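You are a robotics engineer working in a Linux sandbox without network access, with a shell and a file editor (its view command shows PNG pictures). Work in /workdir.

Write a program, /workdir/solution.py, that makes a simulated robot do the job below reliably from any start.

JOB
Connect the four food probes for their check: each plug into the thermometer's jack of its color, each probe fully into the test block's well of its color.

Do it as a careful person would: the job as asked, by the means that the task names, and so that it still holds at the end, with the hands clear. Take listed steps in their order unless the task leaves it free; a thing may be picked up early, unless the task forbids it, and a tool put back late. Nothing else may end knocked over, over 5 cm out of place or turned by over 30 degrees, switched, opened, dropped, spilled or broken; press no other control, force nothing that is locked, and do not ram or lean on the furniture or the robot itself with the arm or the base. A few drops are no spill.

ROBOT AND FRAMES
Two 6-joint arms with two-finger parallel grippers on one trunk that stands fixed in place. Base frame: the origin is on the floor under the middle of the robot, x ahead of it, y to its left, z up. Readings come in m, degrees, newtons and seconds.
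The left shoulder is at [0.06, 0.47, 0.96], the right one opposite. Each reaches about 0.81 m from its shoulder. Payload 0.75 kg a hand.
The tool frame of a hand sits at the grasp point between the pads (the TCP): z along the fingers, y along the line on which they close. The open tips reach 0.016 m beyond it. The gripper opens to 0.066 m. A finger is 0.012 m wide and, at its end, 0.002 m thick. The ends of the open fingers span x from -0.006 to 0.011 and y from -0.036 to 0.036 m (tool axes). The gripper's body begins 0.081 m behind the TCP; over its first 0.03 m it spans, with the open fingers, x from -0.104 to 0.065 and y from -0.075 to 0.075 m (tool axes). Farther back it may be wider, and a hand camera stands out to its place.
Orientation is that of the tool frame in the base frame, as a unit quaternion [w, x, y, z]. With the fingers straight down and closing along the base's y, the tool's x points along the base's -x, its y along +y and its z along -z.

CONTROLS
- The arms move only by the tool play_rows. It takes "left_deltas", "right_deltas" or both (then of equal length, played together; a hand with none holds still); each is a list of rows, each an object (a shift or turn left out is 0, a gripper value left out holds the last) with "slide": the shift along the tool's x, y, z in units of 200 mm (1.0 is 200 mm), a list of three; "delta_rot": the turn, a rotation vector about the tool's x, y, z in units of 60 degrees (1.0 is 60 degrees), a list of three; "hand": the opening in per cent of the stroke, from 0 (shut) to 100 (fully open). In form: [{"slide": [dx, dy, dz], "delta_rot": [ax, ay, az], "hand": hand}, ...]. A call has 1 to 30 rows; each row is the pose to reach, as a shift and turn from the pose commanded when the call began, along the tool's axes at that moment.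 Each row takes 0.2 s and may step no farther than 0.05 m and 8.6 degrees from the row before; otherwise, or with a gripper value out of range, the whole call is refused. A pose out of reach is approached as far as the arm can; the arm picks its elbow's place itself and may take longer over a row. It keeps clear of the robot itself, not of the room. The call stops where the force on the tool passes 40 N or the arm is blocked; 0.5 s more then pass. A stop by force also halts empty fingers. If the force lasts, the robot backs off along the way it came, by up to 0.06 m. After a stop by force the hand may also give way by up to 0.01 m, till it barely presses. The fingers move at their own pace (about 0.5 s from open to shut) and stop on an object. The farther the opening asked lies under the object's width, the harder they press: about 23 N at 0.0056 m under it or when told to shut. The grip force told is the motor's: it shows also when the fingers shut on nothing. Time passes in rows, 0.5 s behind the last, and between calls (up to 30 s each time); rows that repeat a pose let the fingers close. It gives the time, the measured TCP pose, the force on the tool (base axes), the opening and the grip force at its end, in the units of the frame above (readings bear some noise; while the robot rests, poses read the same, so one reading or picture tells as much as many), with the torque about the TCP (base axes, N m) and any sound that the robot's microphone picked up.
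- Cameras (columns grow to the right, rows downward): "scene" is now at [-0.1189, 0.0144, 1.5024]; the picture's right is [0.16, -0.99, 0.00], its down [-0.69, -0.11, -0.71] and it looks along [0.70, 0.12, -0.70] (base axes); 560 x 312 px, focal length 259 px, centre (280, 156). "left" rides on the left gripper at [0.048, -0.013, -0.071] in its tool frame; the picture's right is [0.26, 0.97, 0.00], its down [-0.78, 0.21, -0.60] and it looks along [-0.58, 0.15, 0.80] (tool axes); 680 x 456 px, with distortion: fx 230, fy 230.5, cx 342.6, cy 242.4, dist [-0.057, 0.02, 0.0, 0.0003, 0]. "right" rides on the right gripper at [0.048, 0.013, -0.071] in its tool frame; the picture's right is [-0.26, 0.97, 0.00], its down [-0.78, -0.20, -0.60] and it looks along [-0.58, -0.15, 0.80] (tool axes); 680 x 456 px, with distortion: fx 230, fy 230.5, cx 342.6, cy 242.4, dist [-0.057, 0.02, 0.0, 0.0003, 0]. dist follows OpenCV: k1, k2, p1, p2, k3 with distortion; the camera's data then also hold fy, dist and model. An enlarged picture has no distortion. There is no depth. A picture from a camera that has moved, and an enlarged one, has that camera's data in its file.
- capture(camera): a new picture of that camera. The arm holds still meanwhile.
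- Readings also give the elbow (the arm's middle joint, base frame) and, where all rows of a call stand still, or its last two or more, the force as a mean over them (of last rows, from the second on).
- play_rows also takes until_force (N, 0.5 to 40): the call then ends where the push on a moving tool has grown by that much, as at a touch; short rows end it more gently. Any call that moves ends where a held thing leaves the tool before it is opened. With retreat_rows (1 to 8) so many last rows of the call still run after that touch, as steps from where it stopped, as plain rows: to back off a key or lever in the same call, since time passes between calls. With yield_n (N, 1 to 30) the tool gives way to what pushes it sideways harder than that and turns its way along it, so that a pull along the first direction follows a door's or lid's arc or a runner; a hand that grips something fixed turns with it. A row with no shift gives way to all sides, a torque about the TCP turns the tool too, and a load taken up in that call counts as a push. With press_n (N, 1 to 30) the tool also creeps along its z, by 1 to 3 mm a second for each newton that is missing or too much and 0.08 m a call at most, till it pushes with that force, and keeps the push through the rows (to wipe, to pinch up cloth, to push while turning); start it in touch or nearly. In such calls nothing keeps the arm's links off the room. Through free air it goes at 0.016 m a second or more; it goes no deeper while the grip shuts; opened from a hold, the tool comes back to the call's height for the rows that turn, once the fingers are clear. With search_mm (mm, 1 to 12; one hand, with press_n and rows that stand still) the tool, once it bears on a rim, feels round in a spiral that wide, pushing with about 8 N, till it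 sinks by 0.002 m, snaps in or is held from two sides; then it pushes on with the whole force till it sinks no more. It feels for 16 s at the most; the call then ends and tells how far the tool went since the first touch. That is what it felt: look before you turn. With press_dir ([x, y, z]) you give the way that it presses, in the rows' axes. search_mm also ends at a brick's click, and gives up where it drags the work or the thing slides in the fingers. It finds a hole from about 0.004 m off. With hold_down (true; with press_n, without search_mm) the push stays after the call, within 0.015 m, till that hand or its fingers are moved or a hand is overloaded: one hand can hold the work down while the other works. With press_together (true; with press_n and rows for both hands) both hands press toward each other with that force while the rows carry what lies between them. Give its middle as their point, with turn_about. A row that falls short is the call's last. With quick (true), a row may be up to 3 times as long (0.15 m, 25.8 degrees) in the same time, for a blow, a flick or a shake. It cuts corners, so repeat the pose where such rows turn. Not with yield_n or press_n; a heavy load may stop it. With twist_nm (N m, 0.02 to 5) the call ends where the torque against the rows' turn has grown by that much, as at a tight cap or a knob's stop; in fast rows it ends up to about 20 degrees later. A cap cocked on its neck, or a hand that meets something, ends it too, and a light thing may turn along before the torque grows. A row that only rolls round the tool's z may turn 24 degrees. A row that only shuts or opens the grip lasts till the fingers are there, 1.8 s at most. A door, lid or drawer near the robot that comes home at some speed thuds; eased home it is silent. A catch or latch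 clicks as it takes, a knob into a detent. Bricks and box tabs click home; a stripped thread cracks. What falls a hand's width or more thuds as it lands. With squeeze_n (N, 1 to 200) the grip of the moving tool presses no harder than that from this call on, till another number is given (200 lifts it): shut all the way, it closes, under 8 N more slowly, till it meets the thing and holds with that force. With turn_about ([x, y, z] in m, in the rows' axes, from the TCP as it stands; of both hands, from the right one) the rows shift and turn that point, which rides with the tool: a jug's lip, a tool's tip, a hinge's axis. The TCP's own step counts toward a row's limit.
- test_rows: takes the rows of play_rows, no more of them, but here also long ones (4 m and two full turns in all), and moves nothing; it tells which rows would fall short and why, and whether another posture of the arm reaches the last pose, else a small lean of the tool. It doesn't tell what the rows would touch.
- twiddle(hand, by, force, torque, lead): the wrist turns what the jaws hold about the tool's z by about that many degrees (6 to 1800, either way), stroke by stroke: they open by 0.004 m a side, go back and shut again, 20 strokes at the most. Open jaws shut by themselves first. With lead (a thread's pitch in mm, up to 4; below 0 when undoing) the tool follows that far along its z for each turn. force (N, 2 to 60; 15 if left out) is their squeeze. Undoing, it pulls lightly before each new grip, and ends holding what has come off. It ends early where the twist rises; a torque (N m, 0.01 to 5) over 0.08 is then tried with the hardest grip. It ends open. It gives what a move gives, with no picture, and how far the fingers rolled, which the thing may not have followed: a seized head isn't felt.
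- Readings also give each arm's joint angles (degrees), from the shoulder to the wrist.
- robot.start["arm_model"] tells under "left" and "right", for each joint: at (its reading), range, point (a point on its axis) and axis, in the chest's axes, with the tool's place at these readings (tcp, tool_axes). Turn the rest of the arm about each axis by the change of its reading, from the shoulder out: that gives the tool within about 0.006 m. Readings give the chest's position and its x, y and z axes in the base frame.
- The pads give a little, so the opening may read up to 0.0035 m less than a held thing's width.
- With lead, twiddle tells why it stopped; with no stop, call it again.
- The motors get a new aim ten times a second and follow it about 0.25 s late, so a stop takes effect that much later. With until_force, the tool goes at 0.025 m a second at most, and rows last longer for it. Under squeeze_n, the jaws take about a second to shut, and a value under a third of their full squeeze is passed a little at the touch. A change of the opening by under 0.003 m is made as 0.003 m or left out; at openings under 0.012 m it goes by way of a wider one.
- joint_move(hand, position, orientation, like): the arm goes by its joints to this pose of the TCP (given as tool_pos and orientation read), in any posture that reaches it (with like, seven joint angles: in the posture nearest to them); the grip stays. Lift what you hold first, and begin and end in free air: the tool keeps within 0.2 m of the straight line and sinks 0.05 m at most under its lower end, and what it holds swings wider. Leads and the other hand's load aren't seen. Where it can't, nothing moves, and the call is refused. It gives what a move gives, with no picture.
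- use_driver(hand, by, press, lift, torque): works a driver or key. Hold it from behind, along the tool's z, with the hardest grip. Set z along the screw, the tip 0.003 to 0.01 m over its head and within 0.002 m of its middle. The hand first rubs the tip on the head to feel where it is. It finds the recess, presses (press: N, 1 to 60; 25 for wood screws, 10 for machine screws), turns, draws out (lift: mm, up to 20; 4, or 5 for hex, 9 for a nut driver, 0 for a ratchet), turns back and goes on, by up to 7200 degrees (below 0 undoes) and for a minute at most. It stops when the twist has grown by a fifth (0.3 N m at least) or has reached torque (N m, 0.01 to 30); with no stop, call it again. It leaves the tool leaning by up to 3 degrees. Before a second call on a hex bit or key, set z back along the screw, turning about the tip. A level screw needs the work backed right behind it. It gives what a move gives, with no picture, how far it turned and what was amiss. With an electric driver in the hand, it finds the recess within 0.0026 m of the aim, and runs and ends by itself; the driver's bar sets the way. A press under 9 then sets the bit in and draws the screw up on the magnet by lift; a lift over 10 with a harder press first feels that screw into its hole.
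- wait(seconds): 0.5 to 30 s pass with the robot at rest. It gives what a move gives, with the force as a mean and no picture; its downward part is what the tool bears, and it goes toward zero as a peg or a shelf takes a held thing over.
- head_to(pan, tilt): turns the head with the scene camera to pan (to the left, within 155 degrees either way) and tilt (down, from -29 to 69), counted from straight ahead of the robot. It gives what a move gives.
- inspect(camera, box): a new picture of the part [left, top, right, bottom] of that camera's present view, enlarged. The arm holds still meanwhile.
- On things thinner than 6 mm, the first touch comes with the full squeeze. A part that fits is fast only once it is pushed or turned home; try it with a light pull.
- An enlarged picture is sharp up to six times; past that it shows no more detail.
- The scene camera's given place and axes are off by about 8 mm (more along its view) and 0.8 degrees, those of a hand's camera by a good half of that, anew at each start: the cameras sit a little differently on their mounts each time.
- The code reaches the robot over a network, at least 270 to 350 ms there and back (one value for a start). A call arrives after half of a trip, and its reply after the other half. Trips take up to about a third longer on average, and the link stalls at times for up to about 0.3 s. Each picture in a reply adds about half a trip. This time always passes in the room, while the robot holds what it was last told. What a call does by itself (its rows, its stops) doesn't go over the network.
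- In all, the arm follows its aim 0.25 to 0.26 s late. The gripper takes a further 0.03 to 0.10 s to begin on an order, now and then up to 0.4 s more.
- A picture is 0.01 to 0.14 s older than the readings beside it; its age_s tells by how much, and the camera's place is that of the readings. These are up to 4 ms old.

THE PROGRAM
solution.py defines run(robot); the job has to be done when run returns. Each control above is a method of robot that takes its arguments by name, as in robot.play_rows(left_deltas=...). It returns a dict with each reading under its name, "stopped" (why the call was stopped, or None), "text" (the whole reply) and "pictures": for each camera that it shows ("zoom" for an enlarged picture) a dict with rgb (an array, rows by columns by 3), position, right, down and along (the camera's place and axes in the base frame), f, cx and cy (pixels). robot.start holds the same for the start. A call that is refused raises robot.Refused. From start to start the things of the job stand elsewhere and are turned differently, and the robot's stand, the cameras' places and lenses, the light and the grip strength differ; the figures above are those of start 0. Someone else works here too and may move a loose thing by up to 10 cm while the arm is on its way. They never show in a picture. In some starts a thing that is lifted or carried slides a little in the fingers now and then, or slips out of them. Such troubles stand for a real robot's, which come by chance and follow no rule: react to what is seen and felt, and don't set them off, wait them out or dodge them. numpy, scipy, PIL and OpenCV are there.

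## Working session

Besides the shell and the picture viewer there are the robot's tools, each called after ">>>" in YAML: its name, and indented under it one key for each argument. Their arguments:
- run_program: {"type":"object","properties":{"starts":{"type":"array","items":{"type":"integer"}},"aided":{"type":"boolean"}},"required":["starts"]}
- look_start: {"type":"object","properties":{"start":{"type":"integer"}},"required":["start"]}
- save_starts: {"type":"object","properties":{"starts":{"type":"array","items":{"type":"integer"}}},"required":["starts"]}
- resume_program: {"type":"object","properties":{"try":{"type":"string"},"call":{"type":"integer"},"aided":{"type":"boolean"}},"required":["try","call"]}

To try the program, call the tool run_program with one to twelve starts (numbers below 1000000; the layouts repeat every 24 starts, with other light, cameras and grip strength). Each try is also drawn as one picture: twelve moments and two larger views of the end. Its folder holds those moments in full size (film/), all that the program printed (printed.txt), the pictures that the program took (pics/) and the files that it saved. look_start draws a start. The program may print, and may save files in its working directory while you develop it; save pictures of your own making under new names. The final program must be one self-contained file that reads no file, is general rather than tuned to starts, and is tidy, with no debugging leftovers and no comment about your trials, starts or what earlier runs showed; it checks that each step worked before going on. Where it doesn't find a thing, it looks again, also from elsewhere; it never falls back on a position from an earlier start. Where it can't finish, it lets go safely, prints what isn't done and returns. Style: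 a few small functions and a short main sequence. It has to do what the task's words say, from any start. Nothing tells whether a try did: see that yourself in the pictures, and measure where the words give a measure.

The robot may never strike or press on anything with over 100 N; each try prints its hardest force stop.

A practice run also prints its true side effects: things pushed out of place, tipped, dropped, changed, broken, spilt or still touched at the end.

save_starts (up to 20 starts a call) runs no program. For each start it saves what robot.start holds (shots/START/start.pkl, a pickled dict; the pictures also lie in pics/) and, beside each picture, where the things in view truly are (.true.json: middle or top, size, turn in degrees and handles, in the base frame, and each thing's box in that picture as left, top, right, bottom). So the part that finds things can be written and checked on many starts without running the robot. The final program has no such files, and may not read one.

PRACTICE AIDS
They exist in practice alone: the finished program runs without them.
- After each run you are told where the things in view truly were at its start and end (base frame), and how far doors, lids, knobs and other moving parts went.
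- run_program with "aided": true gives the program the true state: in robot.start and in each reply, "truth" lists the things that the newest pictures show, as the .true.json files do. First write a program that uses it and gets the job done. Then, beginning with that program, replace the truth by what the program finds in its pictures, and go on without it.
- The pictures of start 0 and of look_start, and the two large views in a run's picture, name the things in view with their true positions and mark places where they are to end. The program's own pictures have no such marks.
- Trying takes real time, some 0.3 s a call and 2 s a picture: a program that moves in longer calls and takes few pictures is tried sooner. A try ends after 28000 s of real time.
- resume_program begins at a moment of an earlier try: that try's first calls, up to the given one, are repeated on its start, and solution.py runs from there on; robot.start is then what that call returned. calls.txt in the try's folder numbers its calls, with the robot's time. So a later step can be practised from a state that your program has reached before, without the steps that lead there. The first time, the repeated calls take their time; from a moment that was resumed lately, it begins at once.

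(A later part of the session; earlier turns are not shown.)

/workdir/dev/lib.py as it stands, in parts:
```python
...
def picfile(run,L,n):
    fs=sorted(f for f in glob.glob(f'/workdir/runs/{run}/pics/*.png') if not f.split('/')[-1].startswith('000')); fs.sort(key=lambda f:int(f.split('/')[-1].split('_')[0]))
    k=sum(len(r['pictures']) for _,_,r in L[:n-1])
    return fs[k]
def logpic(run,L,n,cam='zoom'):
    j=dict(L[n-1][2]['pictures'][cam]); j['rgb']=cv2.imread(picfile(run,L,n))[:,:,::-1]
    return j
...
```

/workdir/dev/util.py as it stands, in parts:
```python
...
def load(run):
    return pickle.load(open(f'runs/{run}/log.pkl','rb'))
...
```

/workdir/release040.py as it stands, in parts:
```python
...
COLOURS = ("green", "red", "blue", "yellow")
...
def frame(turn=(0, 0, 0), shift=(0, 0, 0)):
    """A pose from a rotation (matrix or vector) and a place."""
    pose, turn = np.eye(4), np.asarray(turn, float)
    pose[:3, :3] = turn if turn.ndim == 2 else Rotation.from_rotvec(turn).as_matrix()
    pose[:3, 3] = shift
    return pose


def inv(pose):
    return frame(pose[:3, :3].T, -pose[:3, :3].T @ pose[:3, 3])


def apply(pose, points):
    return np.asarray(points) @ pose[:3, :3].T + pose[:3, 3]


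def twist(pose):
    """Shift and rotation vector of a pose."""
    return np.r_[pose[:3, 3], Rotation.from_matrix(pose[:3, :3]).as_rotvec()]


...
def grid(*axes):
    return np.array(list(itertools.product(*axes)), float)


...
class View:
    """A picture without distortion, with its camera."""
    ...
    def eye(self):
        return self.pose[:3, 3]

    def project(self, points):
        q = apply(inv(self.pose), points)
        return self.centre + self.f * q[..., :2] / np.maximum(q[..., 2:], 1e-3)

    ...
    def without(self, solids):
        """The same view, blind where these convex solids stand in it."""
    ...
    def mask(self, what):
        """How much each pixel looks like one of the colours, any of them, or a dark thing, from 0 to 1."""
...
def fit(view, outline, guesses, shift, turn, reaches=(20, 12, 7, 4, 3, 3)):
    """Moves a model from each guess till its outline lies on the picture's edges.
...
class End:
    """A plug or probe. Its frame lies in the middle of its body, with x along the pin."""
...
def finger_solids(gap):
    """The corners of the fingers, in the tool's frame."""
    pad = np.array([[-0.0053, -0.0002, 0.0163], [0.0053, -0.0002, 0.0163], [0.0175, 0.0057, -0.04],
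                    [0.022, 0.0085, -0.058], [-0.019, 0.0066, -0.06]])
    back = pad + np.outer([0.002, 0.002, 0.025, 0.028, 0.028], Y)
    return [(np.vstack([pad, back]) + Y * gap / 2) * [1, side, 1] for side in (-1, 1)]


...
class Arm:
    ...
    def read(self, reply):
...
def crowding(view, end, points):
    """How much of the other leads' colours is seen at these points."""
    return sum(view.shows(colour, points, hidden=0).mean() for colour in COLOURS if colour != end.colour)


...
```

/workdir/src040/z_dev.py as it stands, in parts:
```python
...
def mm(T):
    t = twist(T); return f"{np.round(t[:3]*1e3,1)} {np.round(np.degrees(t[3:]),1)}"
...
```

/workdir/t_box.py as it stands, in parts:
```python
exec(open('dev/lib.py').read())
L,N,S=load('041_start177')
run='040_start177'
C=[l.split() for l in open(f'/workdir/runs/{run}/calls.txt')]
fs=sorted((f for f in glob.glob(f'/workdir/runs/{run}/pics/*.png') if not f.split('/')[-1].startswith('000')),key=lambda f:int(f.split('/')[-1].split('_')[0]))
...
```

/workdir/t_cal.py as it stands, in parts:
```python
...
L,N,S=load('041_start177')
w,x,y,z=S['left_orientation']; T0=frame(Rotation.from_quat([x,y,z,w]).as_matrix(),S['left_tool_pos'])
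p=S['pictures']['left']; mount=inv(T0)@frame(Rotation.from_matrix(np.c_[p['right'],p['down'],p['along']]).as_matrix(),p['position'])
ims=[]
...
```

View /workdir/pics/b.png

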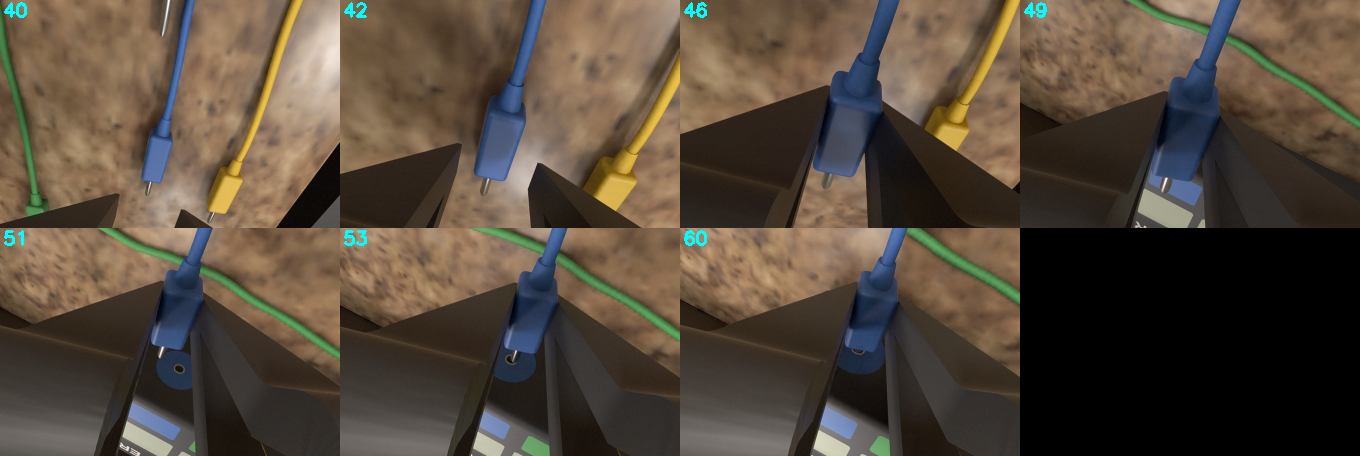

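View /workdir/pics/a.png

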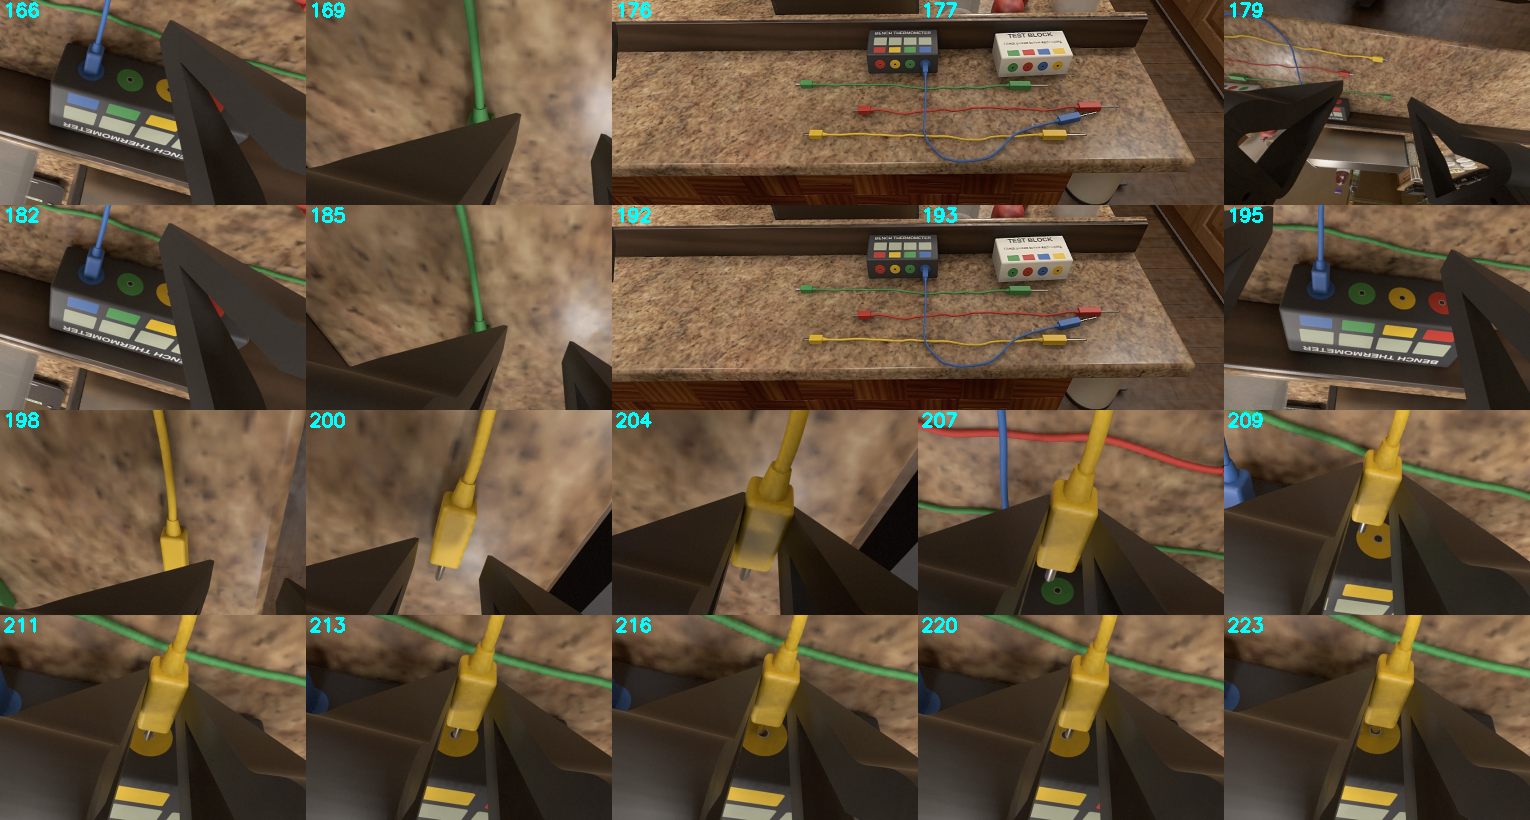

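```bash
cd /workdir && cat > t_cmp.py <<'E'
exec(open('dev/lib.py').read())
L,N,S=load('041_start177')
w,x,y,z=S['left_orientation']; T0=frame(Rotation.from_quat([x,y,z,w]).as_matrix(),S['left_tool_pos'])
def cam(p): return frame(Rotation.from_matrix(np.c_[p['right'],p['down'],p['along']]).as_matrix(),p['position'])
mount=inv(T0)@cam(S['pictures']['left'])
def files(run):
    C=[l.split() for l in open(f'/workdir/runs/{run}/calls.txt')]
    fs=sorted((f for f in glob.glob(f'/workdir/runs/{run}/pics/*.json') if not f.split('/')[-1].startswith('000') and 'true' not in f),key=lambda f:int(f.split('/')[-1].split('_')[0]))
    return dict(zip([int(c[0]) for c in C if c[-1] in('inspect','capture')],fs))
A,B=files('040_start177'),files('041_start177')
for a,b in ((8,8),(10,10),(38,37),(41,40),(166,75),(169,78)):
    Ta,Tb=(cam(json.load(open(f)))@inv(mount) for f in (A[a],B[b]))
    print(a,b,Ta[:3,3],Tb[:3,3],'diff in tool',mm(inv(Tb)@Ta))
for i in range(10,34):
    n,k,r=L[i]
    print(i+1,n,r.get('time_s'),r['stopped'],r.get('left_tool_pos'),r['text'][:150].replace('\n',' | '))
E
python3 t_cmp.py; paste <(sed -n 9,34p runs/040_start177/calls.txt) <(sed -n 9,34p runs/041_start177/calls.txt)
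```

```text
8 8 [0.3576 0.0946 1.0002] [0.3579 0.0944 1.0004] diff in tool [0.32 0.16 0.19] [-0.06 -0.12  0.14]
10 10 [0.377  0.0436 0.9864] [0.377  0.0438 0.9866] diff in tool [ 0.05 -0.1   0.25] [-0.02  0.13 -0.38]
38 37 [ 0.3672 -0.0482  1.0248] [ 0.4326 -0.0073  1.0259] diff in tool [ 68.15 -36.06  -1.18] [1.59 4.13 5.85]
41 40 [0.3392 0.1567 0.9909] [0.3826 0.1965 0.999 ] diff in tool [43.22 40.82  0.77] [-1.59 -3.74  4.1 ]
166 75 [ 0.3675 -0.016   1.0244] [0.4312 0.0218 1.0264] diff in tool [ 64.67 -35.65  -6.07] [1.38 3.01 6.76]
169 78 [0.4209 0.2125 0.9877] [0.4573 0.2589 0.9947] diff in tool [48.78 33.71 -4.2 ] [-1.12 -0.33  4.6 ]
11 play_rows 21.8 None [0.3779, 0.0438, 0.9866] time_s: 21.8 | left_tool_pos: [0.3779, 0.0438, 0.9866] | left_orientation: [0.327, 0.23, 0.913, -0.081] | left_ft_force: [0.8, -3.8, 0.4] | left_mean force: [
12 play_rows 24.0 None [0.4196, 0.0494, 0.9672] time_s: 24.0 | left_tool_pos: [0.4196, 0.0494, 0.9672] | left_orientation: [0.323, 0.224, 0.915, -0.087] | left_ft_force: [-1.7, 4.7, -0.5] | left_wrist_torqu
13 play_rows 25.2 None [0.4215, 0.046, 0.9603] time_s: 25.2 | left_tool_pos: [0.4215, 0.046, 0.9603] | left_orientation: [0.319, 0.224, 0.917, -0.085] | left_ft_force: [-3.1, 3.7, -0.2] | left_wrist_torque
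14 play_rows 27.4 None [0.4539, 0.0455, 0.9585] time_s: 27.4 | left_tool_pos: [0.4539, 0.0455, 0.9585] | left_orientation: [0.321, 0.224, 0.916, -0.085] | left_ft_force: [-2.8, 4.1, -0.4] | left_wrist_torqu
15 play_rows 28.4 None [0.4587, 0.0449, 0.9581] time_s: 28.4 | left_tool_pos: [0.4587, 0.0449, 0.9581] | left_orientation: [0.32, 0.225, 0.916, -0.086] | left_ft_force: [-3.1, 3.8, -0.5] | left_wrist_torque
16 play_rows 29.4 None [0.4605, 0.0432, 0.957] time_s: 29.4 | left_tool_pos: [0.4605, 0.0432, 0.957] | left_orientation: [0.318, 0.227, 0.916, -0.087] | left_ft_force: [-5.8, 3.5, -0.8] | left_wrist_torque
17 play_rows 30.6 None [0.4605, 0.0411, 0.9578] time_s: 30.6 | left_tool_pos: [0.4605, 0.0411, 0.9578] | left_orientation: [0.318, 0.227, 0.916, -0.089] | left_ft_force: [-7.9, 2.8, -0.2] | left_wrist_torqu
18 play_rows 31.8 None [0.4607, 0.0408, 0.9579] time_s: 31.8 | left_tool_pos: [0.4607, 0.0408, 0.9579] | left_orientation: [0.318, 0.229, 0.915, -0.089] | left_ft_force: [-8.1, 3.7, 1.1] | left_wrist_torque
19 play_rows 33.0 None [0.4693, 0.0491, 0.9581] time_s: 33.0 | left_tool_pos: [0.4693, 0.0491, 0.9581] | left_orientation: [0.319, 0.222, 0.917, -0.085] | left_ft_force: [-8.2, 2.5, -0.1] | left_wrist_torqu
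20 play_rows 34.0 None [0.4725, 0.0448, 0.9575] time_s: 34.0 | left_tool_pos: [0.4725, 0.0448, 0.9575] | left_orientation: [0.32, 0.226, 0.916, -0.086] | left_ft_force: [-9.7, 3.5, 0.5] | left_wrist_torque:
21 play_rows 35.0 None [0.4769, 0.0456, 0.9575] time_s: 35.0 | left_tool_pos: [0.4769, 0.0456, 0.9575] | left_orientation: [0.321, 0.225, 0.916, -0.087] | left_ft_force: [-9.3, 4.7, 0.7] | left_wrist_torque
22 play_rows 36.0 None [0.4779, 0.0417, 0.9569] time_s: 36.0 | left_tool_pos: [0.4779, 0.0417, 0.9569] | left_orientation: [0.319, 0.228, 0.916, -0.088] | left_ft_force: [-10.5, 4.7, -0.7] | left_wrist_torq
23 play_rows 37.2 None [0.4781, 0.0408, 0.9565] time_s: 37.2 | left_tool_pos: [0.4781, 0.0408, 0.9565] | left_orientation: [0.317, 0.229, 0.916, -0.09] | left_ft_force: [-12.4, 3.6, -0.5] | left_wrist_torqu
24 play_rows 38.4 None [0.4782, 0.0409, 0.9565] time_s: 38.4 | left_tool_pos: [0.4782, 0.0409, 0.9565] | left_orientation: [0.316, 0.228, 0.917, -0.088] | left_ft_force: [-15.0, 2.7, -0.1] | left_wrist_torq
25 play_rows 39.6 None [0.4783, 0.0405, 0.9565] time_s: 39.6 | left_tool_pos: [0.4783, 0.0405, 0.9565] | left_orientation: [0.316, 0.228, 0.917, -0.09] | left_ft_force: [-15.9, 1.8, 0.1] | left_wrist_torque
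26 play_rows 40.8 None [0.4783, 0.0405, 0.9565] time_s: 40.8 | left_tool_pos: [0.4783, 0.0405, 0.9565] | left_orientation: [0.316, 0.231, 0.916, -0.089] | left_ft_force: [-18.0, 1.6, -1.5] | left_wrist_torq
27 play_rows 42.0 None [0.4783, 0.0404, 0.9564] time_s: 42.0 | left_tool_pos: [0.4783, 0.0404, 0.9564] | left_orientation: [0.316, 0.231, 0.916, -0.089] | left_ft_force: [-17.2, -0.1, 0.0] | left_wrist_torq
28 play_rows 43.2 None [0.4784, 0.0403, 0.9564] time_s: 43.2 | left_tool_pos: [0.4784, 0.0403, 0.9564] | left_orientation: [0.316, 0.228, 0.917, -0.09] | left_ft_force: [-21.9, 0.6, -2.1] | left_wrist_torqu
29 play_rows 45.6 None [0.4778, 0.0404, 0.9553] time_s: 45.6 | left_tool_pos: [0.4778, 0.0404, 0.9553] | left_orientation: [0.318, 0.224, 0.917, -0.087] | left_ft_force: [-2.3, 2.2, 0.2] | left_wrist_torque
30 play_rows 47.8 None [0.4302, 0.0403, 1.0191] time_s: 47.8 | left_tool_pos: [0.4302, 0.0403, 1.0191] | left_orientation: [0.311, 0.226, 0.92, -0.078] | left_ft_force: [1.1, -0.4, -2.7] | left_wrist_torque
31 play_rows 51.6 None [0.2602, 0.525, 1.1449] time_s: 51.6 | left_tool_pos: [0.2602, 0.525, 1.1449] | left_orientation: [-0.013, -0.006, 1.0, -0.012] | left_ft_force: [-1.2, -0.4, -3.4] | left_wrist_torqu
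32 head_to 52.9 None [0.2602, 0.5259, 1.1455] time_s: 52.9 | left_tool_pos: [0.2602, 0.5259, 1.1455] | left_orientation: [-0.014, -0.005, 1.0, -0.012] | left_ft_force: [-2.2, -0.9, -2.6] | left_wrist_torq
33 capture None None None taken
34 inspect None None None 2.57 times; it has an f, cx and cy of its own
9 19.2 s play_rows	9 19.4 s play_rows
10 19.5 s inspect	10 19.7 s inspect
11 21.6 s play_rows	11 21.8 s play_rows
12 23.8 s play_rows	12 24.0 s play_rows
13 25.0 s play_rows	13 25.2 s play_rows
14 27.2 s play_rows	14 27.4 s play_rows
15 28.2 s play_rows	15 28.4 s play_rows
16 29.2 s play_rows	16 29.4 s play_rows
17 30.2 s play_rows	17 30.6 s play_rows
18 31.4 s play_rows	18 31.8 s play_rows
19 32.8 s play_rows	19 33.0 s play_rows
20 33.8 s play_rows	20 34.0 s play_rows
21 34.9 s play_rows	21 35.0 s play_rows
22 36.0 s play_rows	22 36.0 s play_rows
23 37.1 s play_rows	23 37.2 s play_rows
24 38.3 s play_rows	24 38.4 s play_rows
25 39.5 s play_rows	25 39.6 s play_rows
26 40.7 s play_rows	26 40.8 s play_rows
27 41.9 s play_rows	27 42.0 s play_rows
28 43.1 s play_rows	28 43.2 s play_rows
29 44.3 s play_rows	29 45.6 s play_rows
30 47.4 s play_rows	30 47.8 s play_rows
31 49.6 s play_rows	31 51.6 s play_rows
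32 53.4 s play_rows	32 52.9 s head_to
33 54.7 s head_to	33 53.2 s capture
34 55.1 s capture	34 53.6 s inspect
```

```bash
cd /workdir && cat > t_txt.py <<'E'
import pickle,glob,re,collections
c=collections.Counter(); ex={}
for f in sorted(glob.glob('runs/*/log.pkl')):
    try: L,N,S=pickle.load(open(f,'rb'))[:3]
    except Exception as e: continue
    for i,(n,k,r) in enumerate(L):
        if n!='play_rows': continue
        for line in r['text'].split('\n'):
            if re.match(r'(time_s|left_|right_|chest|head)',line): continue
            key=(re.sub(r'-?\d+\.?\d*','#',line)[:260],r['stopped'] is not None); c[key]+=1; ex[key]=(f,i+1)
for k,v in c.most_common(): print(v,k,ex[k])
E
python3 t_txt.py; cat > solution.py <<'E'
def run(robot):
    print({k: v for k, v in robot.start.items() if k not in ("pictures", "arm_model")})
E
```

```text
Traceback (most recent call last):
  File "/workdir/t_txt.py", line 6, in <module>
    for i,(n,k,r) in enumerate(L):
          ^^^^^^^
ValueError: too many values to unpack (expected 3)
```

>>> resume_program:
  try: "040_start177"
  call: 29

```text
start 177: the program ran to its end; ended at 44 s after 0 calls; force stops 0; side effects: probe meter is still touched; picture: runs/042_start177/film.png
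truly, at the start (base frame, m): yellow lead middle [0.327, -0.031, 0.913]; yellow plug middle [0.33, 0.219, 0.916], turned -71.0 degrees; yellow probe middle [0.324, -0.308, 0.917], turned -150.0 degrees; blue lead middle [0.367, -0.046, 0.913]; blue plug middle [0.378, 0.204, 0.916], turned -84.0 degrees; blue probe middle [0.357, -0.322, 0.917], turned -156.0 degrees; red lead middle [0.387, -0.128, 0.913]; red plug middle [0.386, 0.122, 0.916], turned -115.0 degrees; red probe middle [0.388, -0.404, 0.917], turned -41.0 degrees; green lead middle [0.45, 0.016, 0.913]; green plug middle [0.454, 0.266, 0.916], turned -64.0 degrees; green probe middle [0.445, -0.26, 0.917], turned -104.0 degrees; bench thermometer middle [0.506, 0.034, 0.938], turned -89.0 degrees; test block middle [0.513, -0.278, 0.938], turned -88.0 degrees; pomegranate middle [0.65, -0.245, 0.954], turned -90.0 degrees; measuring jug middle [0.675, -0.11, 0.982], turned 20.0 degrees
truly, at the end (base frame, m): yellow lead middle [0.327, -0.031, 0.913]; yellow plug middle [0.33, 0.219, 0.916], turned -71.0 degrees; yellow probe middle [0.324, -0.308, 0.917], turned -150.0 degrees; blue lead middle [0.367, -0.046, 0.913]; blue plug middle [0.378, 0.204, 0.916], turned -84.0 degrees; blue probe middle [0.357, -0.322, 0.917], turned -156.0 degrees; red lead middle [0.387, -0.128, 0.913]; red plug middle [0.386, 0.122, 0.916], turned -115.0 degrees; red probe middle [0.388, -0.404, 0.917], turned -41.0 degrees; green lead middle [0.45, 0.016, 0.913]; green plug middle [0.454, 0.266, 0.916], turned -64.0 degrees; green probe middle [0.445, -0.26, 0.917], turned -104.0 degrees; bench thermometer middle [0.524, 0.035, 0.938], turned -90.0 degrees; measuring jug middle [0.675, -0.11, 0.982], turned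 20.0 degrees; steel roll-top box middle [0.756, 0.185, 1.002], turned 90.0 degrees; test block middle [0.513, -0.278, 0.938], turned -88.0 degrees
{'stopped': None, 'text': "time_s: 44.3\nleft_tool_pos: [0.4783, 0.042, 0.9563]\nleft_orientation: [0.313, 0.23, 0.917, -0.086]\nleft_ft_force: [-22.5, 2.4, -2.0]\nleft_wrist_torque: [-0.07, 0.13, -0.18]\nleft_finger_gap: 0.0\nleft_grasp_force: 22.5\nleft_joint angles: [49.8, 28.0, 0.0, 78.0, -19.6, 39.5, 32.8]\nleft_elbow: [0.1849, 0.3221, 1.197]\nright_tool_pos: [0.2495, -0.5201, 1.1504]\nright_orientation: [-0.001, 0.002, 1.0, 0.007]\nright_ft_force: [0.7, 0.5, -0.4]\nright_wrist_torque: [-0.02, 0.0, -0.02]\nright_finger_gap: 0.0661\nright_grasp_force: 0.1\nright_joint angles: [-15.6, -27.7, 0.0, 98.9, 0.8, 109.2, -15.2]\nright_elbow: [-0.0241, -0.4472, 1.253]\nleft joints allow a turn about the tool's z of: [210.0, -140.0]\nchest position: [-0.0005, -0.0, 0.9599]\nchest axes: [[1.0, 0.0, 0.0005], [0.0, 1.0, 0.0], [-0.0005, 0.0, 1.0]]\nhead pan, tilt: [0.0, 46.1]", 'time_s': 44.3, 'left_tool_pos': [0.4783, 0.042, 0.9563], 'left_orientation': [0.313, 0.23, 0.917, -0.086], 'left_ft_force': [-22.5, 2.4, -2.0], 'left_wrist_torque': [-0.07, 0.13, -0.18], 'left_finger_gap': 0.0, 'left_grasp_force': 22.5, 'left_joint angles': [49.8, 28.0, 0.0, 78.0, -19.6, 39.5, 32.8], 'left_elbow': [0.1849, 0.3221, 1.197], 'right_tool_pos': [0.2495, -0.5201, 1.1504], 'right_orientation': [-0.001, 0.002, 1.0, 0.007], 'right_ft_force': [0.7, 0.5, -0.4], 'right_wrist_torque': [-0.02, 0.0, -0.02], 'right_finger_gap': 0.0661, 'right_grasp_force': 0.1, 'right_joint angles': [-15.6, -27.7, 0.0, 98.9, 0.8, 109.2, -15.2], 'right_elbow': [-0.0241, -0.4472, 1.253], "left joints allow a turn about the tool's z of": [210.0, -140.0], 'chest position': [-0.0005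, -0.0, 0.9599], 'chest axes': [[1.0, 0.0, 0.0005], [0.0, 1.0, 0.0], [-0.0005, 0.0, 1.0]], 'head pan, tilt': [0.0, 46.1]}
```

```bash
cd /workdir && sed -i 's/    for i,(n,k,r) in enumerate(L):/    if not L or len(L[0])!=3: continue\n    for i,(n,k,r) in enumerate(L):/; s/(time_s|left_|right_|chest|head)/(time_s|left_|right_|chest|head|left joints allow|right joints allow)/' t_txt.py && python3 t_txt.py; grep -n "0.075" src0*/c_arm.py; cat > solution.py <<'E'
def run(robot):
    print(robot.start["stopped"], [l for l in robot.start["text"].split("\n") if not l.startswith(("right", "chest", "head"))])
E
```

```text
8273 ('stops so far: #', False) ('runs/039_start166/log.pkl', 428)
1334 ('stops so far: #, the hardest at # N', False) ('runs/041_start243/log.pkl', 433)
589 ('heard: snap', False) ('runs/041_start243/log.pkl', 427)
157 ('stops so far: #', True) ('runs/039_start166/log.pkl', 143)
92 ('stopped in row # (left hand): the arm was blocked; the commanded pose is now the measured one', True) ('runs/039_start166/log.pkl', 124)
52 ('stopped in row # (right hand): the arm was blocked; the commanded pose is now the measured one', True) ('runs/039_start166/log.pkl', 143)
37 ('stops so far: #, the hardest at # N', True) ('runs/041_start243/log.pkl', 311)
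35 ('heard: snap', True) ('runs/039_start166/log.pkl', 142)
15 ('stopped in row # (right hand): the force on the tool passed its limit at # N (the readings are from after the stop); the commanded pose is now the measured one', True) ('runs/041_start243/log.pkl', 311)
15 ('stopped in row # (right hand): the arm was blocked (hand on something outside); the commanded pose is now the measured one', True) ('runs/030_start80/log.pkl', 9)
12 ('right hand out of reach, approached as far as the arm can: row # (row #: the arm is stretched; short by # m and # degrees)', False) ('runs/021_start50/log.pkl', 887)
11 ('stopped in row # (left hand): the force on the tool passed its limit at # N (the readings are from after the stop); the commanded pose is now the measured one', True) ('runs/037_start149/log.pkl', 210)
8 ('stopped in row # (left hand): the arm was blocked (hand on something outside); the commanded pose is now the measured one', True) ('runs/039_start161/log.pkl', 127)
6 ('right hand out of reach, approached as far as the arm can: row # (row #: joint # at its end (# is at the shoulder); short by # m and # degrees)', False) ('runs/026_start80/log.pkl', 367)
2 ('left hand out of reach, approached as far as the arm can: row # (row #: joint # at its end (# is at the shoulder); short by # m and # degrees)', False) ('runs/026_start80/log.pkl', 298)
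1 ('stopped in row # (right hand): the held thing left the tool; the commanded pose is now the measured one', True) ('runs/020_start64/log.pkl', 149)
1 ('heard: thud', False) ('runs/033_start110/log.pkl', 226)
src024/c_arm.py:198:            if np.linalg.norm((self.arm.aim - self.arm.pose)[:3, 3]) > 0.075:
src026/c_arm.py:198:            if np.linalg.norm((self.arm.aim - self.arm.pose)[:3, 3]) > 0.075:
src033/c_arm.py:201:            if np.linalg.norm((self.arm.aim - self.arm.pose)[:3, 3]) > 0.075:
src037/c_arm.py:207:            if np.linalg.norm((self.arm.aim - self.arm.pose)[:3, 3]) > 0.075:
src040/c_arm.py:207:            if np.linalg.norm((self.arm.aim - self.arm.pose)[:3, 3]) > 0.075:
```

>>> resume_program:
  try: "040_start177"
  call: 30

```text
start 177: the program ran to its end; ended at 48 s after 0 calls; force stops 0; side effects: none; picture: runs/043_start177/film.png
truly, at the start (base frame, m): yellow lead middle [0.327, -0.031, 0.913]; yellow plug middle [0.33, 0.219, 0.916], turned -71.0 degrees; yellow probe middle [0.324, -0.308, 0.917], turned -150.0 degrees; blue lead middle [0.367, -0.046, 0.913]; blue plug middle [0.378, 0.204, 0.916], turned -84.0 degrees; blue probe middle [0.357, -0.322, 0.917], turned -156.0 degrees; red lead middle [0.387, -0.128, 0.913]; red plug middle [0.386, 0.122, 0.916], turned -115.0 degrees; red probe middle [0.388, -0.404, 0.917], turned -41.0 degrees; green lead middle [0.45, 0.016, 0.913]; green plug middle [0.454, 0.266, 0.916], turned -64.0 degrees; green probe middle [0.445, -0.26, 0.917], turned -104.0 degrees; bench thermometer middle [0.506, 0.034, 0.938], turned -89.0 degrees; test block middle [0.513, -0.278, 0.938], turned -88.0 degrees; pomegranate middle [0.65, -0.245, 0.954], turned -90.0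 degrees; measuring jug middle [0.675, -0.11, 0.982], turned 20.0 degrees
truly, at the end (base frame, m): yellow lead middle [0.327, -0.031, 0.913]; yellow plug middle [0.33, 0.219, 0.916], turned -71.0 degrees; yellow probe middle [0.324, -0.308, 0.917], turned -150.0 degrees; blue lead middle [0.367, -0.046, 0.913]; blue plug middle [0.378, 0.204, 0.916], turned -84.0 degrees; blue probe middle [0.357, -0.322, 0.917], turned -156.0 degrees; red lead middle [0.387, -0.128, 0.913]; red plug middle [0.386, 0.122, 0.916], turned -115.0 degrees; red probe middle [0.388, -0.404, 0.917], turned -41.0 degrees; green lead middle [0.45, 0.016, 0.913]; green probe middle [0.445, -0.26, 0.917], turned -104.0 degrees; bench thermometer middle [0.524, 0.035, 0.938], turned -90.0 degrees; measuring jug middle [0.675, -0.11, 0.982], turned 20.0 degrees; test block middle [0.513, -0.278, 0.938], turned -88.0 degrees; pomegranate middle [0.65, -0.245, 0.954], turned -90.0 degrees; steel roll-top box middle [0.756, 0.185, 1.002], turned 90.0 degrees
None ['time_s: 47.4', 'left_tool_pos: [0.4141, -0.0076, 0.9524]', 'left_orientation: [0.298, 0.276, 0.907, -0.11]', 'left_ft_force: [-0.1, 0.8, 0.6]', 'left_wrist_torque: [-0.09, -0.04, -0.03]', 'left_finger_gap: 0.0', 'left_grasp_force: 22.6', 'left_joint angles: [57.5, 27.8, 0.0, 78.8, -19.1, 39.6, 34.6]', 'left_elbow: [0.1639, 0.3081, 1.198]', "left joints allow a turn about the tool's z of: [210.0, -140.0]"]
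```

```bash
cd /workdir && cat > t_lag.py <<'E'
exec(open('dev/lib.py').read())
out=[]
def pose(r,s):
    w,x,y,z=r[s+'_orientation']; return frame(Rotation.from_quat([x,y,z,w]).as_matrix(),r[s+'_tool_pos'])
parks=[]
for f in sorted(glob.glob('runs/0[234]*/log.pkl')):
    L,N,S=pickle.load(open(f,'rb'))[:3]
    if 'left_orientation' not in S: continue
    aim={s:pose(S,s) for s in('left','right')}; rec={s:[] for s in aim}
    for i,(n,k,r) in enumerate(L):
        if n=='head_to':
            for s in aim: parks.append((np.linalg.norm((aim[s]-pose(r,s))[:3,3]),np.degrees(np.linalg.norm(twist(aim[s]@inv(pose(r,s)))[3:])),f,i+1,s))
        if n!='play_rows': continue
        s='left' if 'left_deltas' in k else 'right'; row=k[s+'_deltas'][-1]
        aim[s]=aim[s]@frame(np.radians(np.array(row['delta_rot'])*60),np.array(row['slide'])*.2)
        if r['stopped']:
            aim[s]=pose(r,s)
            for o in aim:
                if f'({o} hand)' in r['stopped']: aim[o]=pose(r,o)
        rec[s].append((np.linalg.norm((aim[s]-pose(r,s))[:3,3]),np.degrees(np.linalg.norm(twist(aim[s]@inv(pose(r,s)))[3:])),i+1))
    for s in rec:
        R=rec[s]
        for j in range(len(R)-3):
            if R[j][0]>0.06 or R[j][1]>12: out.append((round(R[j][0],4),round(R[j][1],1),f[5:-8],s,R[j][2],[round(x[0],3) for x in R[j+1:j+4]]))
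out.sort(reverse=True)
for o in out[:16]: print(o)
print('angle'); 
for o in sorted(out,key=lambda o:-o[1])[:6]: print(o)
P=np.array([p[:2] for p in parks]); print(np.percentile(P,[50,90,99,100],axis=0))
for p in sorted(parks,reverse=True)[:5]: print(p)
E
python3 t_lag.py
```

```text
(np.float64(0.2922), np.float64(10.4), '021_start50', 'right', 883, [np.float64(0.292), np.float64(0.283), np.float64(0.23)])
(np.float64(0.2919), np.float64(10.4), '021_start50', 'right', 885, [np.float64(0.283), np.float64(0.23), np.float64(0.22)])
(np.float64(0.2725), np.float64(10.0), '021_start50', 'right', 882, [np.float64(0.292), np.float64(0.292), np.float64(0.283)])
(np.float64(0.2198), np.float64(16.5), '021_start50', 'right', 880, [np.float64(0.273), np.float64(0.292), np.float64(0.292)])
(np.float64(0.1961), np.float64(5.8), '021_start50', 'right', 867, [np.float64(0.196), np.float64(0.176), np.float64(0.173)])
(np.float64(0.196), np.float64(5.9), '021_start50', 'right', 869, [np.float64(0.176), np.float64(0.173), np.float64(0.13)])
(np.float64(0.1939), np.float64(5.1), '021_start50', 'right', 865, [np.float64(0.196), np.float64(0.196), np.float64(0.176)])
(np.float64(0.1763), np.float64(4.3), '021_start50', 'right', 870, [np.float64(0.173), np.float64(0.13), np.float64(0.22)])
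(np.float64(0.1728), np.float64(3.7), '021_start50', 'right', 871, [np.float64(0.13), np.float64(0.22), np.float64(0.273)])
(np.float64(0.1708), np.float64(5.1), '021_start50', 'right', 864, [np.float64(0.194), np.float64(0.196), np.float64(0.196)])
(np.float64(0.1434), np.float64(2.4), '021_start50', 'right', 847, [np.float64(0.143), np.float64(0.141), np.float64(0.125)])
(np.float64(0.1428), np.float64(2.3), '021_start50', 'right', 849, [np.float64(0.141), np.float64(0.125), np.float64(0.121)])
(np.float64(0.1411), np.float64(2.3), '021_start50', 'right', 851, [np.float64(0.125), np.float64(0.121), np.float64(0.096)])
(np.float64(0.1401), np.float64(8.6), '021_start50', 'right', 862, [np.float64(0.171), np.float64(0.194), np.float64(0.196)])
(np.float64(0.13), np.float64(17.1), '021_start50', 'right', 872, [np.float64(0.22), np.float64(0.273), np.float64(0.292)])
(np.float64(0.125), np.float64(1.5), '021_start50', 'right', 852, [np.float64(0.121), np.float64(0.096), np.float64(0.14)])
angle
(np.float64(0.13), np.float64(17.1), '021_start50', 'right', 872, [np.float64(0.22), np.float64(0.273), np.float64(0.292)])
(np.float64(0.2198), np.float64(16.5), '021_start50', 'right', 880, [np.float64(0.273), np.float64(0.292), np.float64(0.292)])
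(np.float64(0.2922), np.float64(10.4), '021_start50', 'right', 883, [np.float64(0.292), np.float64(0.283), np.float64(0.23)])
(np.float64(0.2919), np.float64(10.4), '021_start50', 'right', 885, [np.float64(0.283), np.float64(0.23), np.float64(0.22)])
(np.float64(0.2725), np.float64(10.0), '021_start50', 'right', 882, [np.float64(0.292), np.float64(0.292), np.float64(0.283)])
(np.float64(0.0888), np.float64(9.8), '021_start64', 'right', 777, [np.float64(0.068), np.float64(0.064), np.float64(0.064)])
[[  0.0045   1.1209]
 [  0.0078   1.6071]
 [  0.0414   7.5919]
 [  0.4617 126.8423]]
(np.float64(0.4616774180906168), np.float64(126.8423312413111), 'runs/026_start79/log.pkl', 442, 'right')
(np.float64(0.22029244208827778), np.float64(23.53103531931774), 'runs/021_start50/log.pkl', 889, 'right')
(np.float64(0.13001269443484997), np.float64(17.12127964630892), 'runs/021_start50/log.pkl', 873, 'right')
(np.float64(0.0966715889720347), np.float64(3.211600216973595), 'runs/021_start50/log.pkl', 837, 'right')
(np.float64(0.09602468571008474), np.float64(9.2835196027071), 'runs/021_start50/log.pkl', 855, 'right')
```

```bash
cd /workdir && sed -i "s#runs/0\[234\]\*/log.pkl#runs/0[34]*/log.pkl#" t_lag.py && python3 t_lag.py | sed 's/np.float64//g'
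```

```text
((0.081), (6.7), '039_start160', 'right', 31, [(0.002), (0.022), (0.005)])
((0.0807), (7.1), '041_start177', 'left', 28, [(0.003), (0.017), (0.006)])
((0.0771), (6.3), '037_start149', 'left', 31, [(0.003), (0.017), (0.007)])
((0.0758), (6.6), '033_start108', 'left', 34, [(0.003), (0.015), (0.005)])
((0.0742), (6.6), '039_start157', 'right', 27, [(0.003), (0.017), (0.004)])
((0.0723), (6.7), '039_start158', 'left', 29, [(0.005), (0.015), (0.005)])
((0.0722), (6.6), '041_start177', 'left', 27, [(0.081), (0.003), (0.017)])
((0.0721), (6.7), '039_start167', 'left', 31, [(0.003), (0.015), (0.005)])
((0.072), (6.3), '039_start166', 'right', 31, [(0.005), (0.016), (0.004)])
((0.0712), (5.9), '039_start160', 'right', 30, [(0.081), (0.002), (0.022)])
((0.0709), (6.5), '039_start156', 'left', 33, [(0.005), (0.015), (0.005)])
((0.07), (6.4), '039_start164', 'left', 27, [(0.004), (0.015), (0.006)])
((0.0699), (6.2), '034_start111', 'left', 28, [(0.003), (0.015), (0.004)])
((0.0681), (6.4), '039_start159', 'left', 31, [(0.003), (0.014), (0.006)])
((0.0681), (6.0), '039_start162', 'left', 30, [(0.003), (0.014), (0.005)])
((0.0677), (6.2), '037_start154', 'left', 32, [(0.005), (0.014), (0.008)])
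angle
((0.0807), (7.1), '041_start177', 'left', 28, [(0.003), (0.017), (0.006)])
((0.081), (6.7), '039_start160', 'right', 31, [(0.002), (0.022), (0.005)])
((0.0723), (6.7), '039_start158', 'left', 29, [(0.005), (0.015), (0.005)])
((0.0721), (6.7), '039_start167', 'left', 31, [(0.003), (0.015), (0.005)])
((0.0758), (6.6), '033_start108', 'left', 34, [(0.003), (0.015), (0.005)])
((0.0742), (6.6), '039_start157', 'right', 27, [(0.003), (0.017), (0.004)])
[[0.0046 1.1482]
 [0.0073 1.5534]
 [0.01   1.8084]
 [0.0117 2.2295]]
((0.011691272549448427), (1.9910960735392391), 'runs/037_start153/log.pkl', 116, 'left')
((0.011231411907351241), (1.7947120290316017), 'runs/037_start153/log.pkl', 154, 'left')
((0.01123072506092174), (2.2295469983819096), 'runs/037_start153/log.pkl', 77, 'left')
((0.01096050306082996), (0.7946579962982322), 'runs/033_start106/log.pkl', 340, 'right')
((0.010683993371818745), (1.7399185940958573), 'runs/037_start149/log.pkl', 129, 'left')
```

```bash
cd /workdir && grep -n "def sight_hold" -A22 src/e_job.py; cat > t_hook.py <<'E'
exec(open('dev/lib.py').read())
from multiprocessing import Pool
def one(run):
    L,N,S=load(run); out=[]; cur=None; k=0; mounts={}
    def tp(r,s):
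        w,x,y,z=r[s+'_orientation']; return frame(Rotation.from_quat([x,y,z,w]).as_matrix(),r[s+'_tool_pos'])
    for n in N:
        if n['tag']=='say' and n['text'].startswith('plan'):
            w=n['text'].split(); cur=End(w[2],w[1]); k=0
        if n['tag']=='held':
            k+=1
            view=View(logpic(run,L,n['call'])); pts=n['pts']
            # recover the camera relative to the held end from the stored outline
            best=None
            held=np.eye(4); s=L[n['call']-1][1]['camera']
            out.append((run,n['call'],cur.name,k,s,n['pose'],pts,n['gap']))
    return out
if __name__=='__main__':
    L,N,S=load('041_start243'); n=[n for n in N if n['tag']=='held'][0]; print(n.keys())
E
python3 t_hook.py; ls *.py
```

```text
104:def sight_hold(arm, end):
105-    """Measures how the fingers hold an end, and sees that no other lead came along."""
106-    view = arm.look(apply(centred(arm), end.body), 25).without(arm.fingers()[:1])
107-    slips = grid((0, -0.005, 0.005), (0, -0.004, 0.004), (0, -0.2, 0.2))
108-    guesses = [centred(arm) @ frame(Y * tilt, [x, 0, z]) for x, z, tilt in slips]
109-    held, share = fit(view, end.outline, guesses, [0.005, 0.0001, 0.005], [0.01, 0.08, 0.01], (16, 9, 5, 3, 3))
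110-    note("held", view, end.outline, held, share=share, gap=arm.gap * 1e3)  # DEV
111-    say("hold", mm(inv(arm.hold) @ inv(arm.pose) @ held))  # DEV
112-    if share < 0.25:
113-        raise Trouble("it does not show in the fingers")
114-    arm.hold = inv(arm.pose) @ held
115-    along, _, up = apply(inv(arm.hold), 0.016 * Z)
116-    say("tips", round(along * 1e3, 1), round(up * 1e3, 1))  # DEV
117-    if not (-0.0085 < up < 0.003 and abs(along) < end.length / 2 - 0.001 and abs(arm.hold[2, 0]) < 0.75):
118-        raise Trouble("it does not sit well in the fingers")
119-    top = grid(np.arange(inv(arm.hold)[0, 3] - 0.005, end.length / 2, 0.001), np.linspace(-0.005, 0.005, 7), [0])
120-    if crowding(view, end, apply(held, top + Z * end.width / 2)) > 0.08:
121-        raise Trouble("another lead is caught on it")
122-
123-
124-def find_socket(view, end, socket, known):
125-    """Where an end's socket is. If its place is known and the fingers hide most of it, that is only touched up."""
126-    outline = end.box.outline(end.box.places[end.colour])
dict_keys(['call', 'tag', 'pts', 'pose', 'clear', 'shape', 'share', 'gap'])
an1.py
an10.py
an11.py
an12.py
an2.py
an3.py
an4.py
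an5.py
an6.py
an7.py
an8.py
an9.py
lg.py
m.py
mont.py
ov.py
release040.py
rv.py
show.py
sm.py
solution.py
t1.py
t10.py
t11.py
t12.py
t13.py
t14.py
t15.py
t16.py
t17.py
t18.py
t19.py
t2.py
t20.py
t21.py
t22.py
t23.py
t24.py
t25.py
t26.py
t27.py
t28.py
t29.py
t3.py
t30.py
t31.py
t32.py
t33.py
t34.py
t35.py
t36.py
t37.py
t38.py
t39.py
t4.py
t40.py
t41.py
t42.py
t5.py
t6.py
t7.py
t8.py
t9.py
t_box.py
t_cal.py
t_cmp.py
t_hook.py
t_lag.py
t_txt.py
vw.py
zs.py
```

```bash
cd /workdir && cat > t_hook.py <<'E'
exec(open('dev/lib.py').read())
import re
from multiprocessing import Pool
def cam(p): return frame(Rotation.from_matrix(np.c_[p['right'],p['down'],p['along']]).as_matrix(),p['position'])
def tp(r,s):
    w,x,y,z=r[s+'_orientation']; return frame(Rotation.from_quat([x,y,z,w]).as_matrix(),r[s+'_tool_pos'])
def helds(run):
    L,N,S=load(run); cur=None; k=0
    given={s:inv(tp(S,s))@cam(S['pictures'][s]) for s in('left','right')}; mount=dict(given); corr={}
    for n in N:
        s=L[n['call']-1][1].get('camera') if n['call'] else None
        if n['tag']=='fingers' and n['share']>.5: mount[s]=inv(n['pose'])@given[s]
        if n['tag']=='say' and n['text'].startswith('box'):
            v=[float(x) for x in re.findall(r'-?\d+\.?\d*',n['text'])]; corr[s]=(np.array(v[6:9])/1e3,frame(np.radians(v[12:15]))[:3,:3])
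        if n['tag']=='say' and n['text'].startswith('plan') and 'at' in n['text']:
            w=n['text'].split(); cur=End(w[2],w[1]); k=0
        if n['tag']=='held':
            k+=1; view=View(logpic(run,L,n['call'])); T=view.pose@inv(given[s]); T=frame(corr[s][1]@T[:3,:3],T[:3,3]+corr[s][0])
            view.pose=T@mount[s]; fingers=[apply(T,x) for x in finger_solids(n['gap']/1e3)][::1 if s=='left' else -1]
            held,share=fit(view.without(fingers[:1]),cur.outline,[n['pose']],0.001,0.003,(7,4,3))
            yield n['call'],cur,k,view,T,held,fingers,n['gap']/1e3
def one(run):
    out=[]
    for call,end,k,view,T,held,fingers,gap in helds(run):
        v=view.without(fingers[:1]); fx=(inv(held)@T)[0,3]
        side=np.linspace(-0.005,0.005,7)
        front=crowding(v,end,apply(held,grid(np.arange(fx-0.005,end.length/2,0.001),side,[end.width/2])))
        tail=crowding(v,end,apply(held,grid(np.arange(-end.length/2+.001,end.length/2,0.001),side,[end.width/2])))
        pin=crowding(v,end,apply(held,grid(np.arange(end.length/2+0.001,end.tip[0]-.001,0.001),[0],[0])))
        m=np.zeros(view.clear.shape,np.uint8)
        for f in fingers: cv2.fillConvexPoly(m,cv2.convexHull(view.project(f).clip(-3e4,3e4).round().astype(np.int32)),1)
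        m=cv2.erode(m,np.ones((15,15),np.uint8))
        oth=np.max([view.mask(c) for c in COLOURS if c!=end.colour],0)
        fin=float((oth*m).sum())/view.f**2*1e4
        out.append((run,call,end.name,k,front,tail,pin,fin))
    return out
if __name__=='__main__':
    runs=[r.split('/')[-1] for r in sorted(glob.glob('runs/03[479]_*')+glob.glob('runs/041_*'))]
    R=sum(Pool(6).map(one,runs),[]); pickle.dump(R,open('hook.pkl','wb')); print(len(R))
    for j,name in ((5,'top'),(6,'pin'),(7,'fingers')):
        print(name)
        for r in sorted(R,key=lambda r:-r[j])[:14]: print('  ',*r[:4],*np.round(np.array(r[4:],float),2))
E
nproc; time python3 t_hook.py
```

```text
2
536
top
   041_start243 338 blue probe 1 0.3 0.16 0.0 0.17
   039_start156 326 blue probe 1 0.0 0.06 0.0 7.15
   037_start145 93 green plug 2 0.01 0.02 0.0 25.53
   039_start158 90 green plug 2 0.01 0.02 0.0 32.48
   034_start111 519 red probe 1 0.0 0.02 0.0 4.56
   037_start145 51 blue plug 2 0.01 0.01 0.0 14.77
   037_start148 92 green plug 1 0.0 0.01 0.0 3.63
   034_start111 477 green probe 1 0.01 0.01 0.0 19.92
   037_start145 135 yellow plug 2 0.0 0.01 0.0 28.63
   037_start153 133 yellow plug 2 0.0 0.01 0.0 20.89
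   037_start147 90 green plug 1 0.0 0.01 0.0 0.24
   041_start243 84 green plug 1 0.01 0.01 0.0 0.72
   034_start111 389 green probe 1 0.01 0.01 0.0 21.52
   039_start158 245 green probe 1 0.0 0.0 0.0 38.54
pin
   034_start111 392 green probe 2 0.0 0.0 0.27 8.02
   034_start111 389 green probe 1 0.01 0.01 0.0 21.52
   034_start106 47 blue plug 1 0.0 0.0 0.0 0.02
   034_start106 50 blue plug 2 0.0 0.0 0.0 0.04
   034_start106 97 green plug 1 0.0 0.0 0.0 0.38
   034_start106 100 green plug 2 0.0 0.0 0.0 19.81
   034_start106 142 yellow plug 1 0.0 0.0 0.0 0.0
   034_start106 145 yellow plug 2 0.0 0.0 0.0 26.13
   034_start106 186 red plug 1 0.0 0.0 0.0 0.1
   034_start106 189 red plug 2 0.0 0.0 0.0 27.25
   034_start106 260 green probe 1 0.01 0.0 0.0 90.0
   034_start106 263 green probe 2 0.0 0.0 0.0 11.83
   034_start106 307 red probe 1 0.0 0.0 0.0 0.41
   034_start106 310 red probe 2 0.0 0.0 0.0 4.11
fingers
   034_start111 522 red probe 2 0.0 0.0 0.0 104.42
   034_start106 260 green probe 1 0.01 0.0 0.0 90.0
   041_start177 366 blue probe 2 0.0 0.0 0.0 82.98
   037_start144 357 yellow probe 2 0.0 0.0 0.0 81.9
   037_start146 348 blue probe 2 0.0 0.0 0.0 79.93
   037_start149 343 blue probe 2 0.0 0.0 0.0 79.32
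   039_start165 232 green probe 1 0.0 0.0 0.0 78.58
   037_start144 317 blue probe 2 0.0 0.0 0.0 76.65
   039_start159 373 yellow probe 2 0.0 0.0 0.0 76.39
   039_start157 366 yellow probe 2 0.0 0.0 0.0 75.63
   034_start111 351 yellow probe 2 0.0 0.0 0.0 74.6
   037_start149 388 yellow probe 2 0.0 0.0 0.0 73.35
   037_start146 389 yellow probe 2 0.0 0.0 0.0 72.39
   039_start159 329 blue probe 2 0.0 0.0 0.0 68.78
real	0m24.542s
user	0m43.694s
sys	0m1.606s
```

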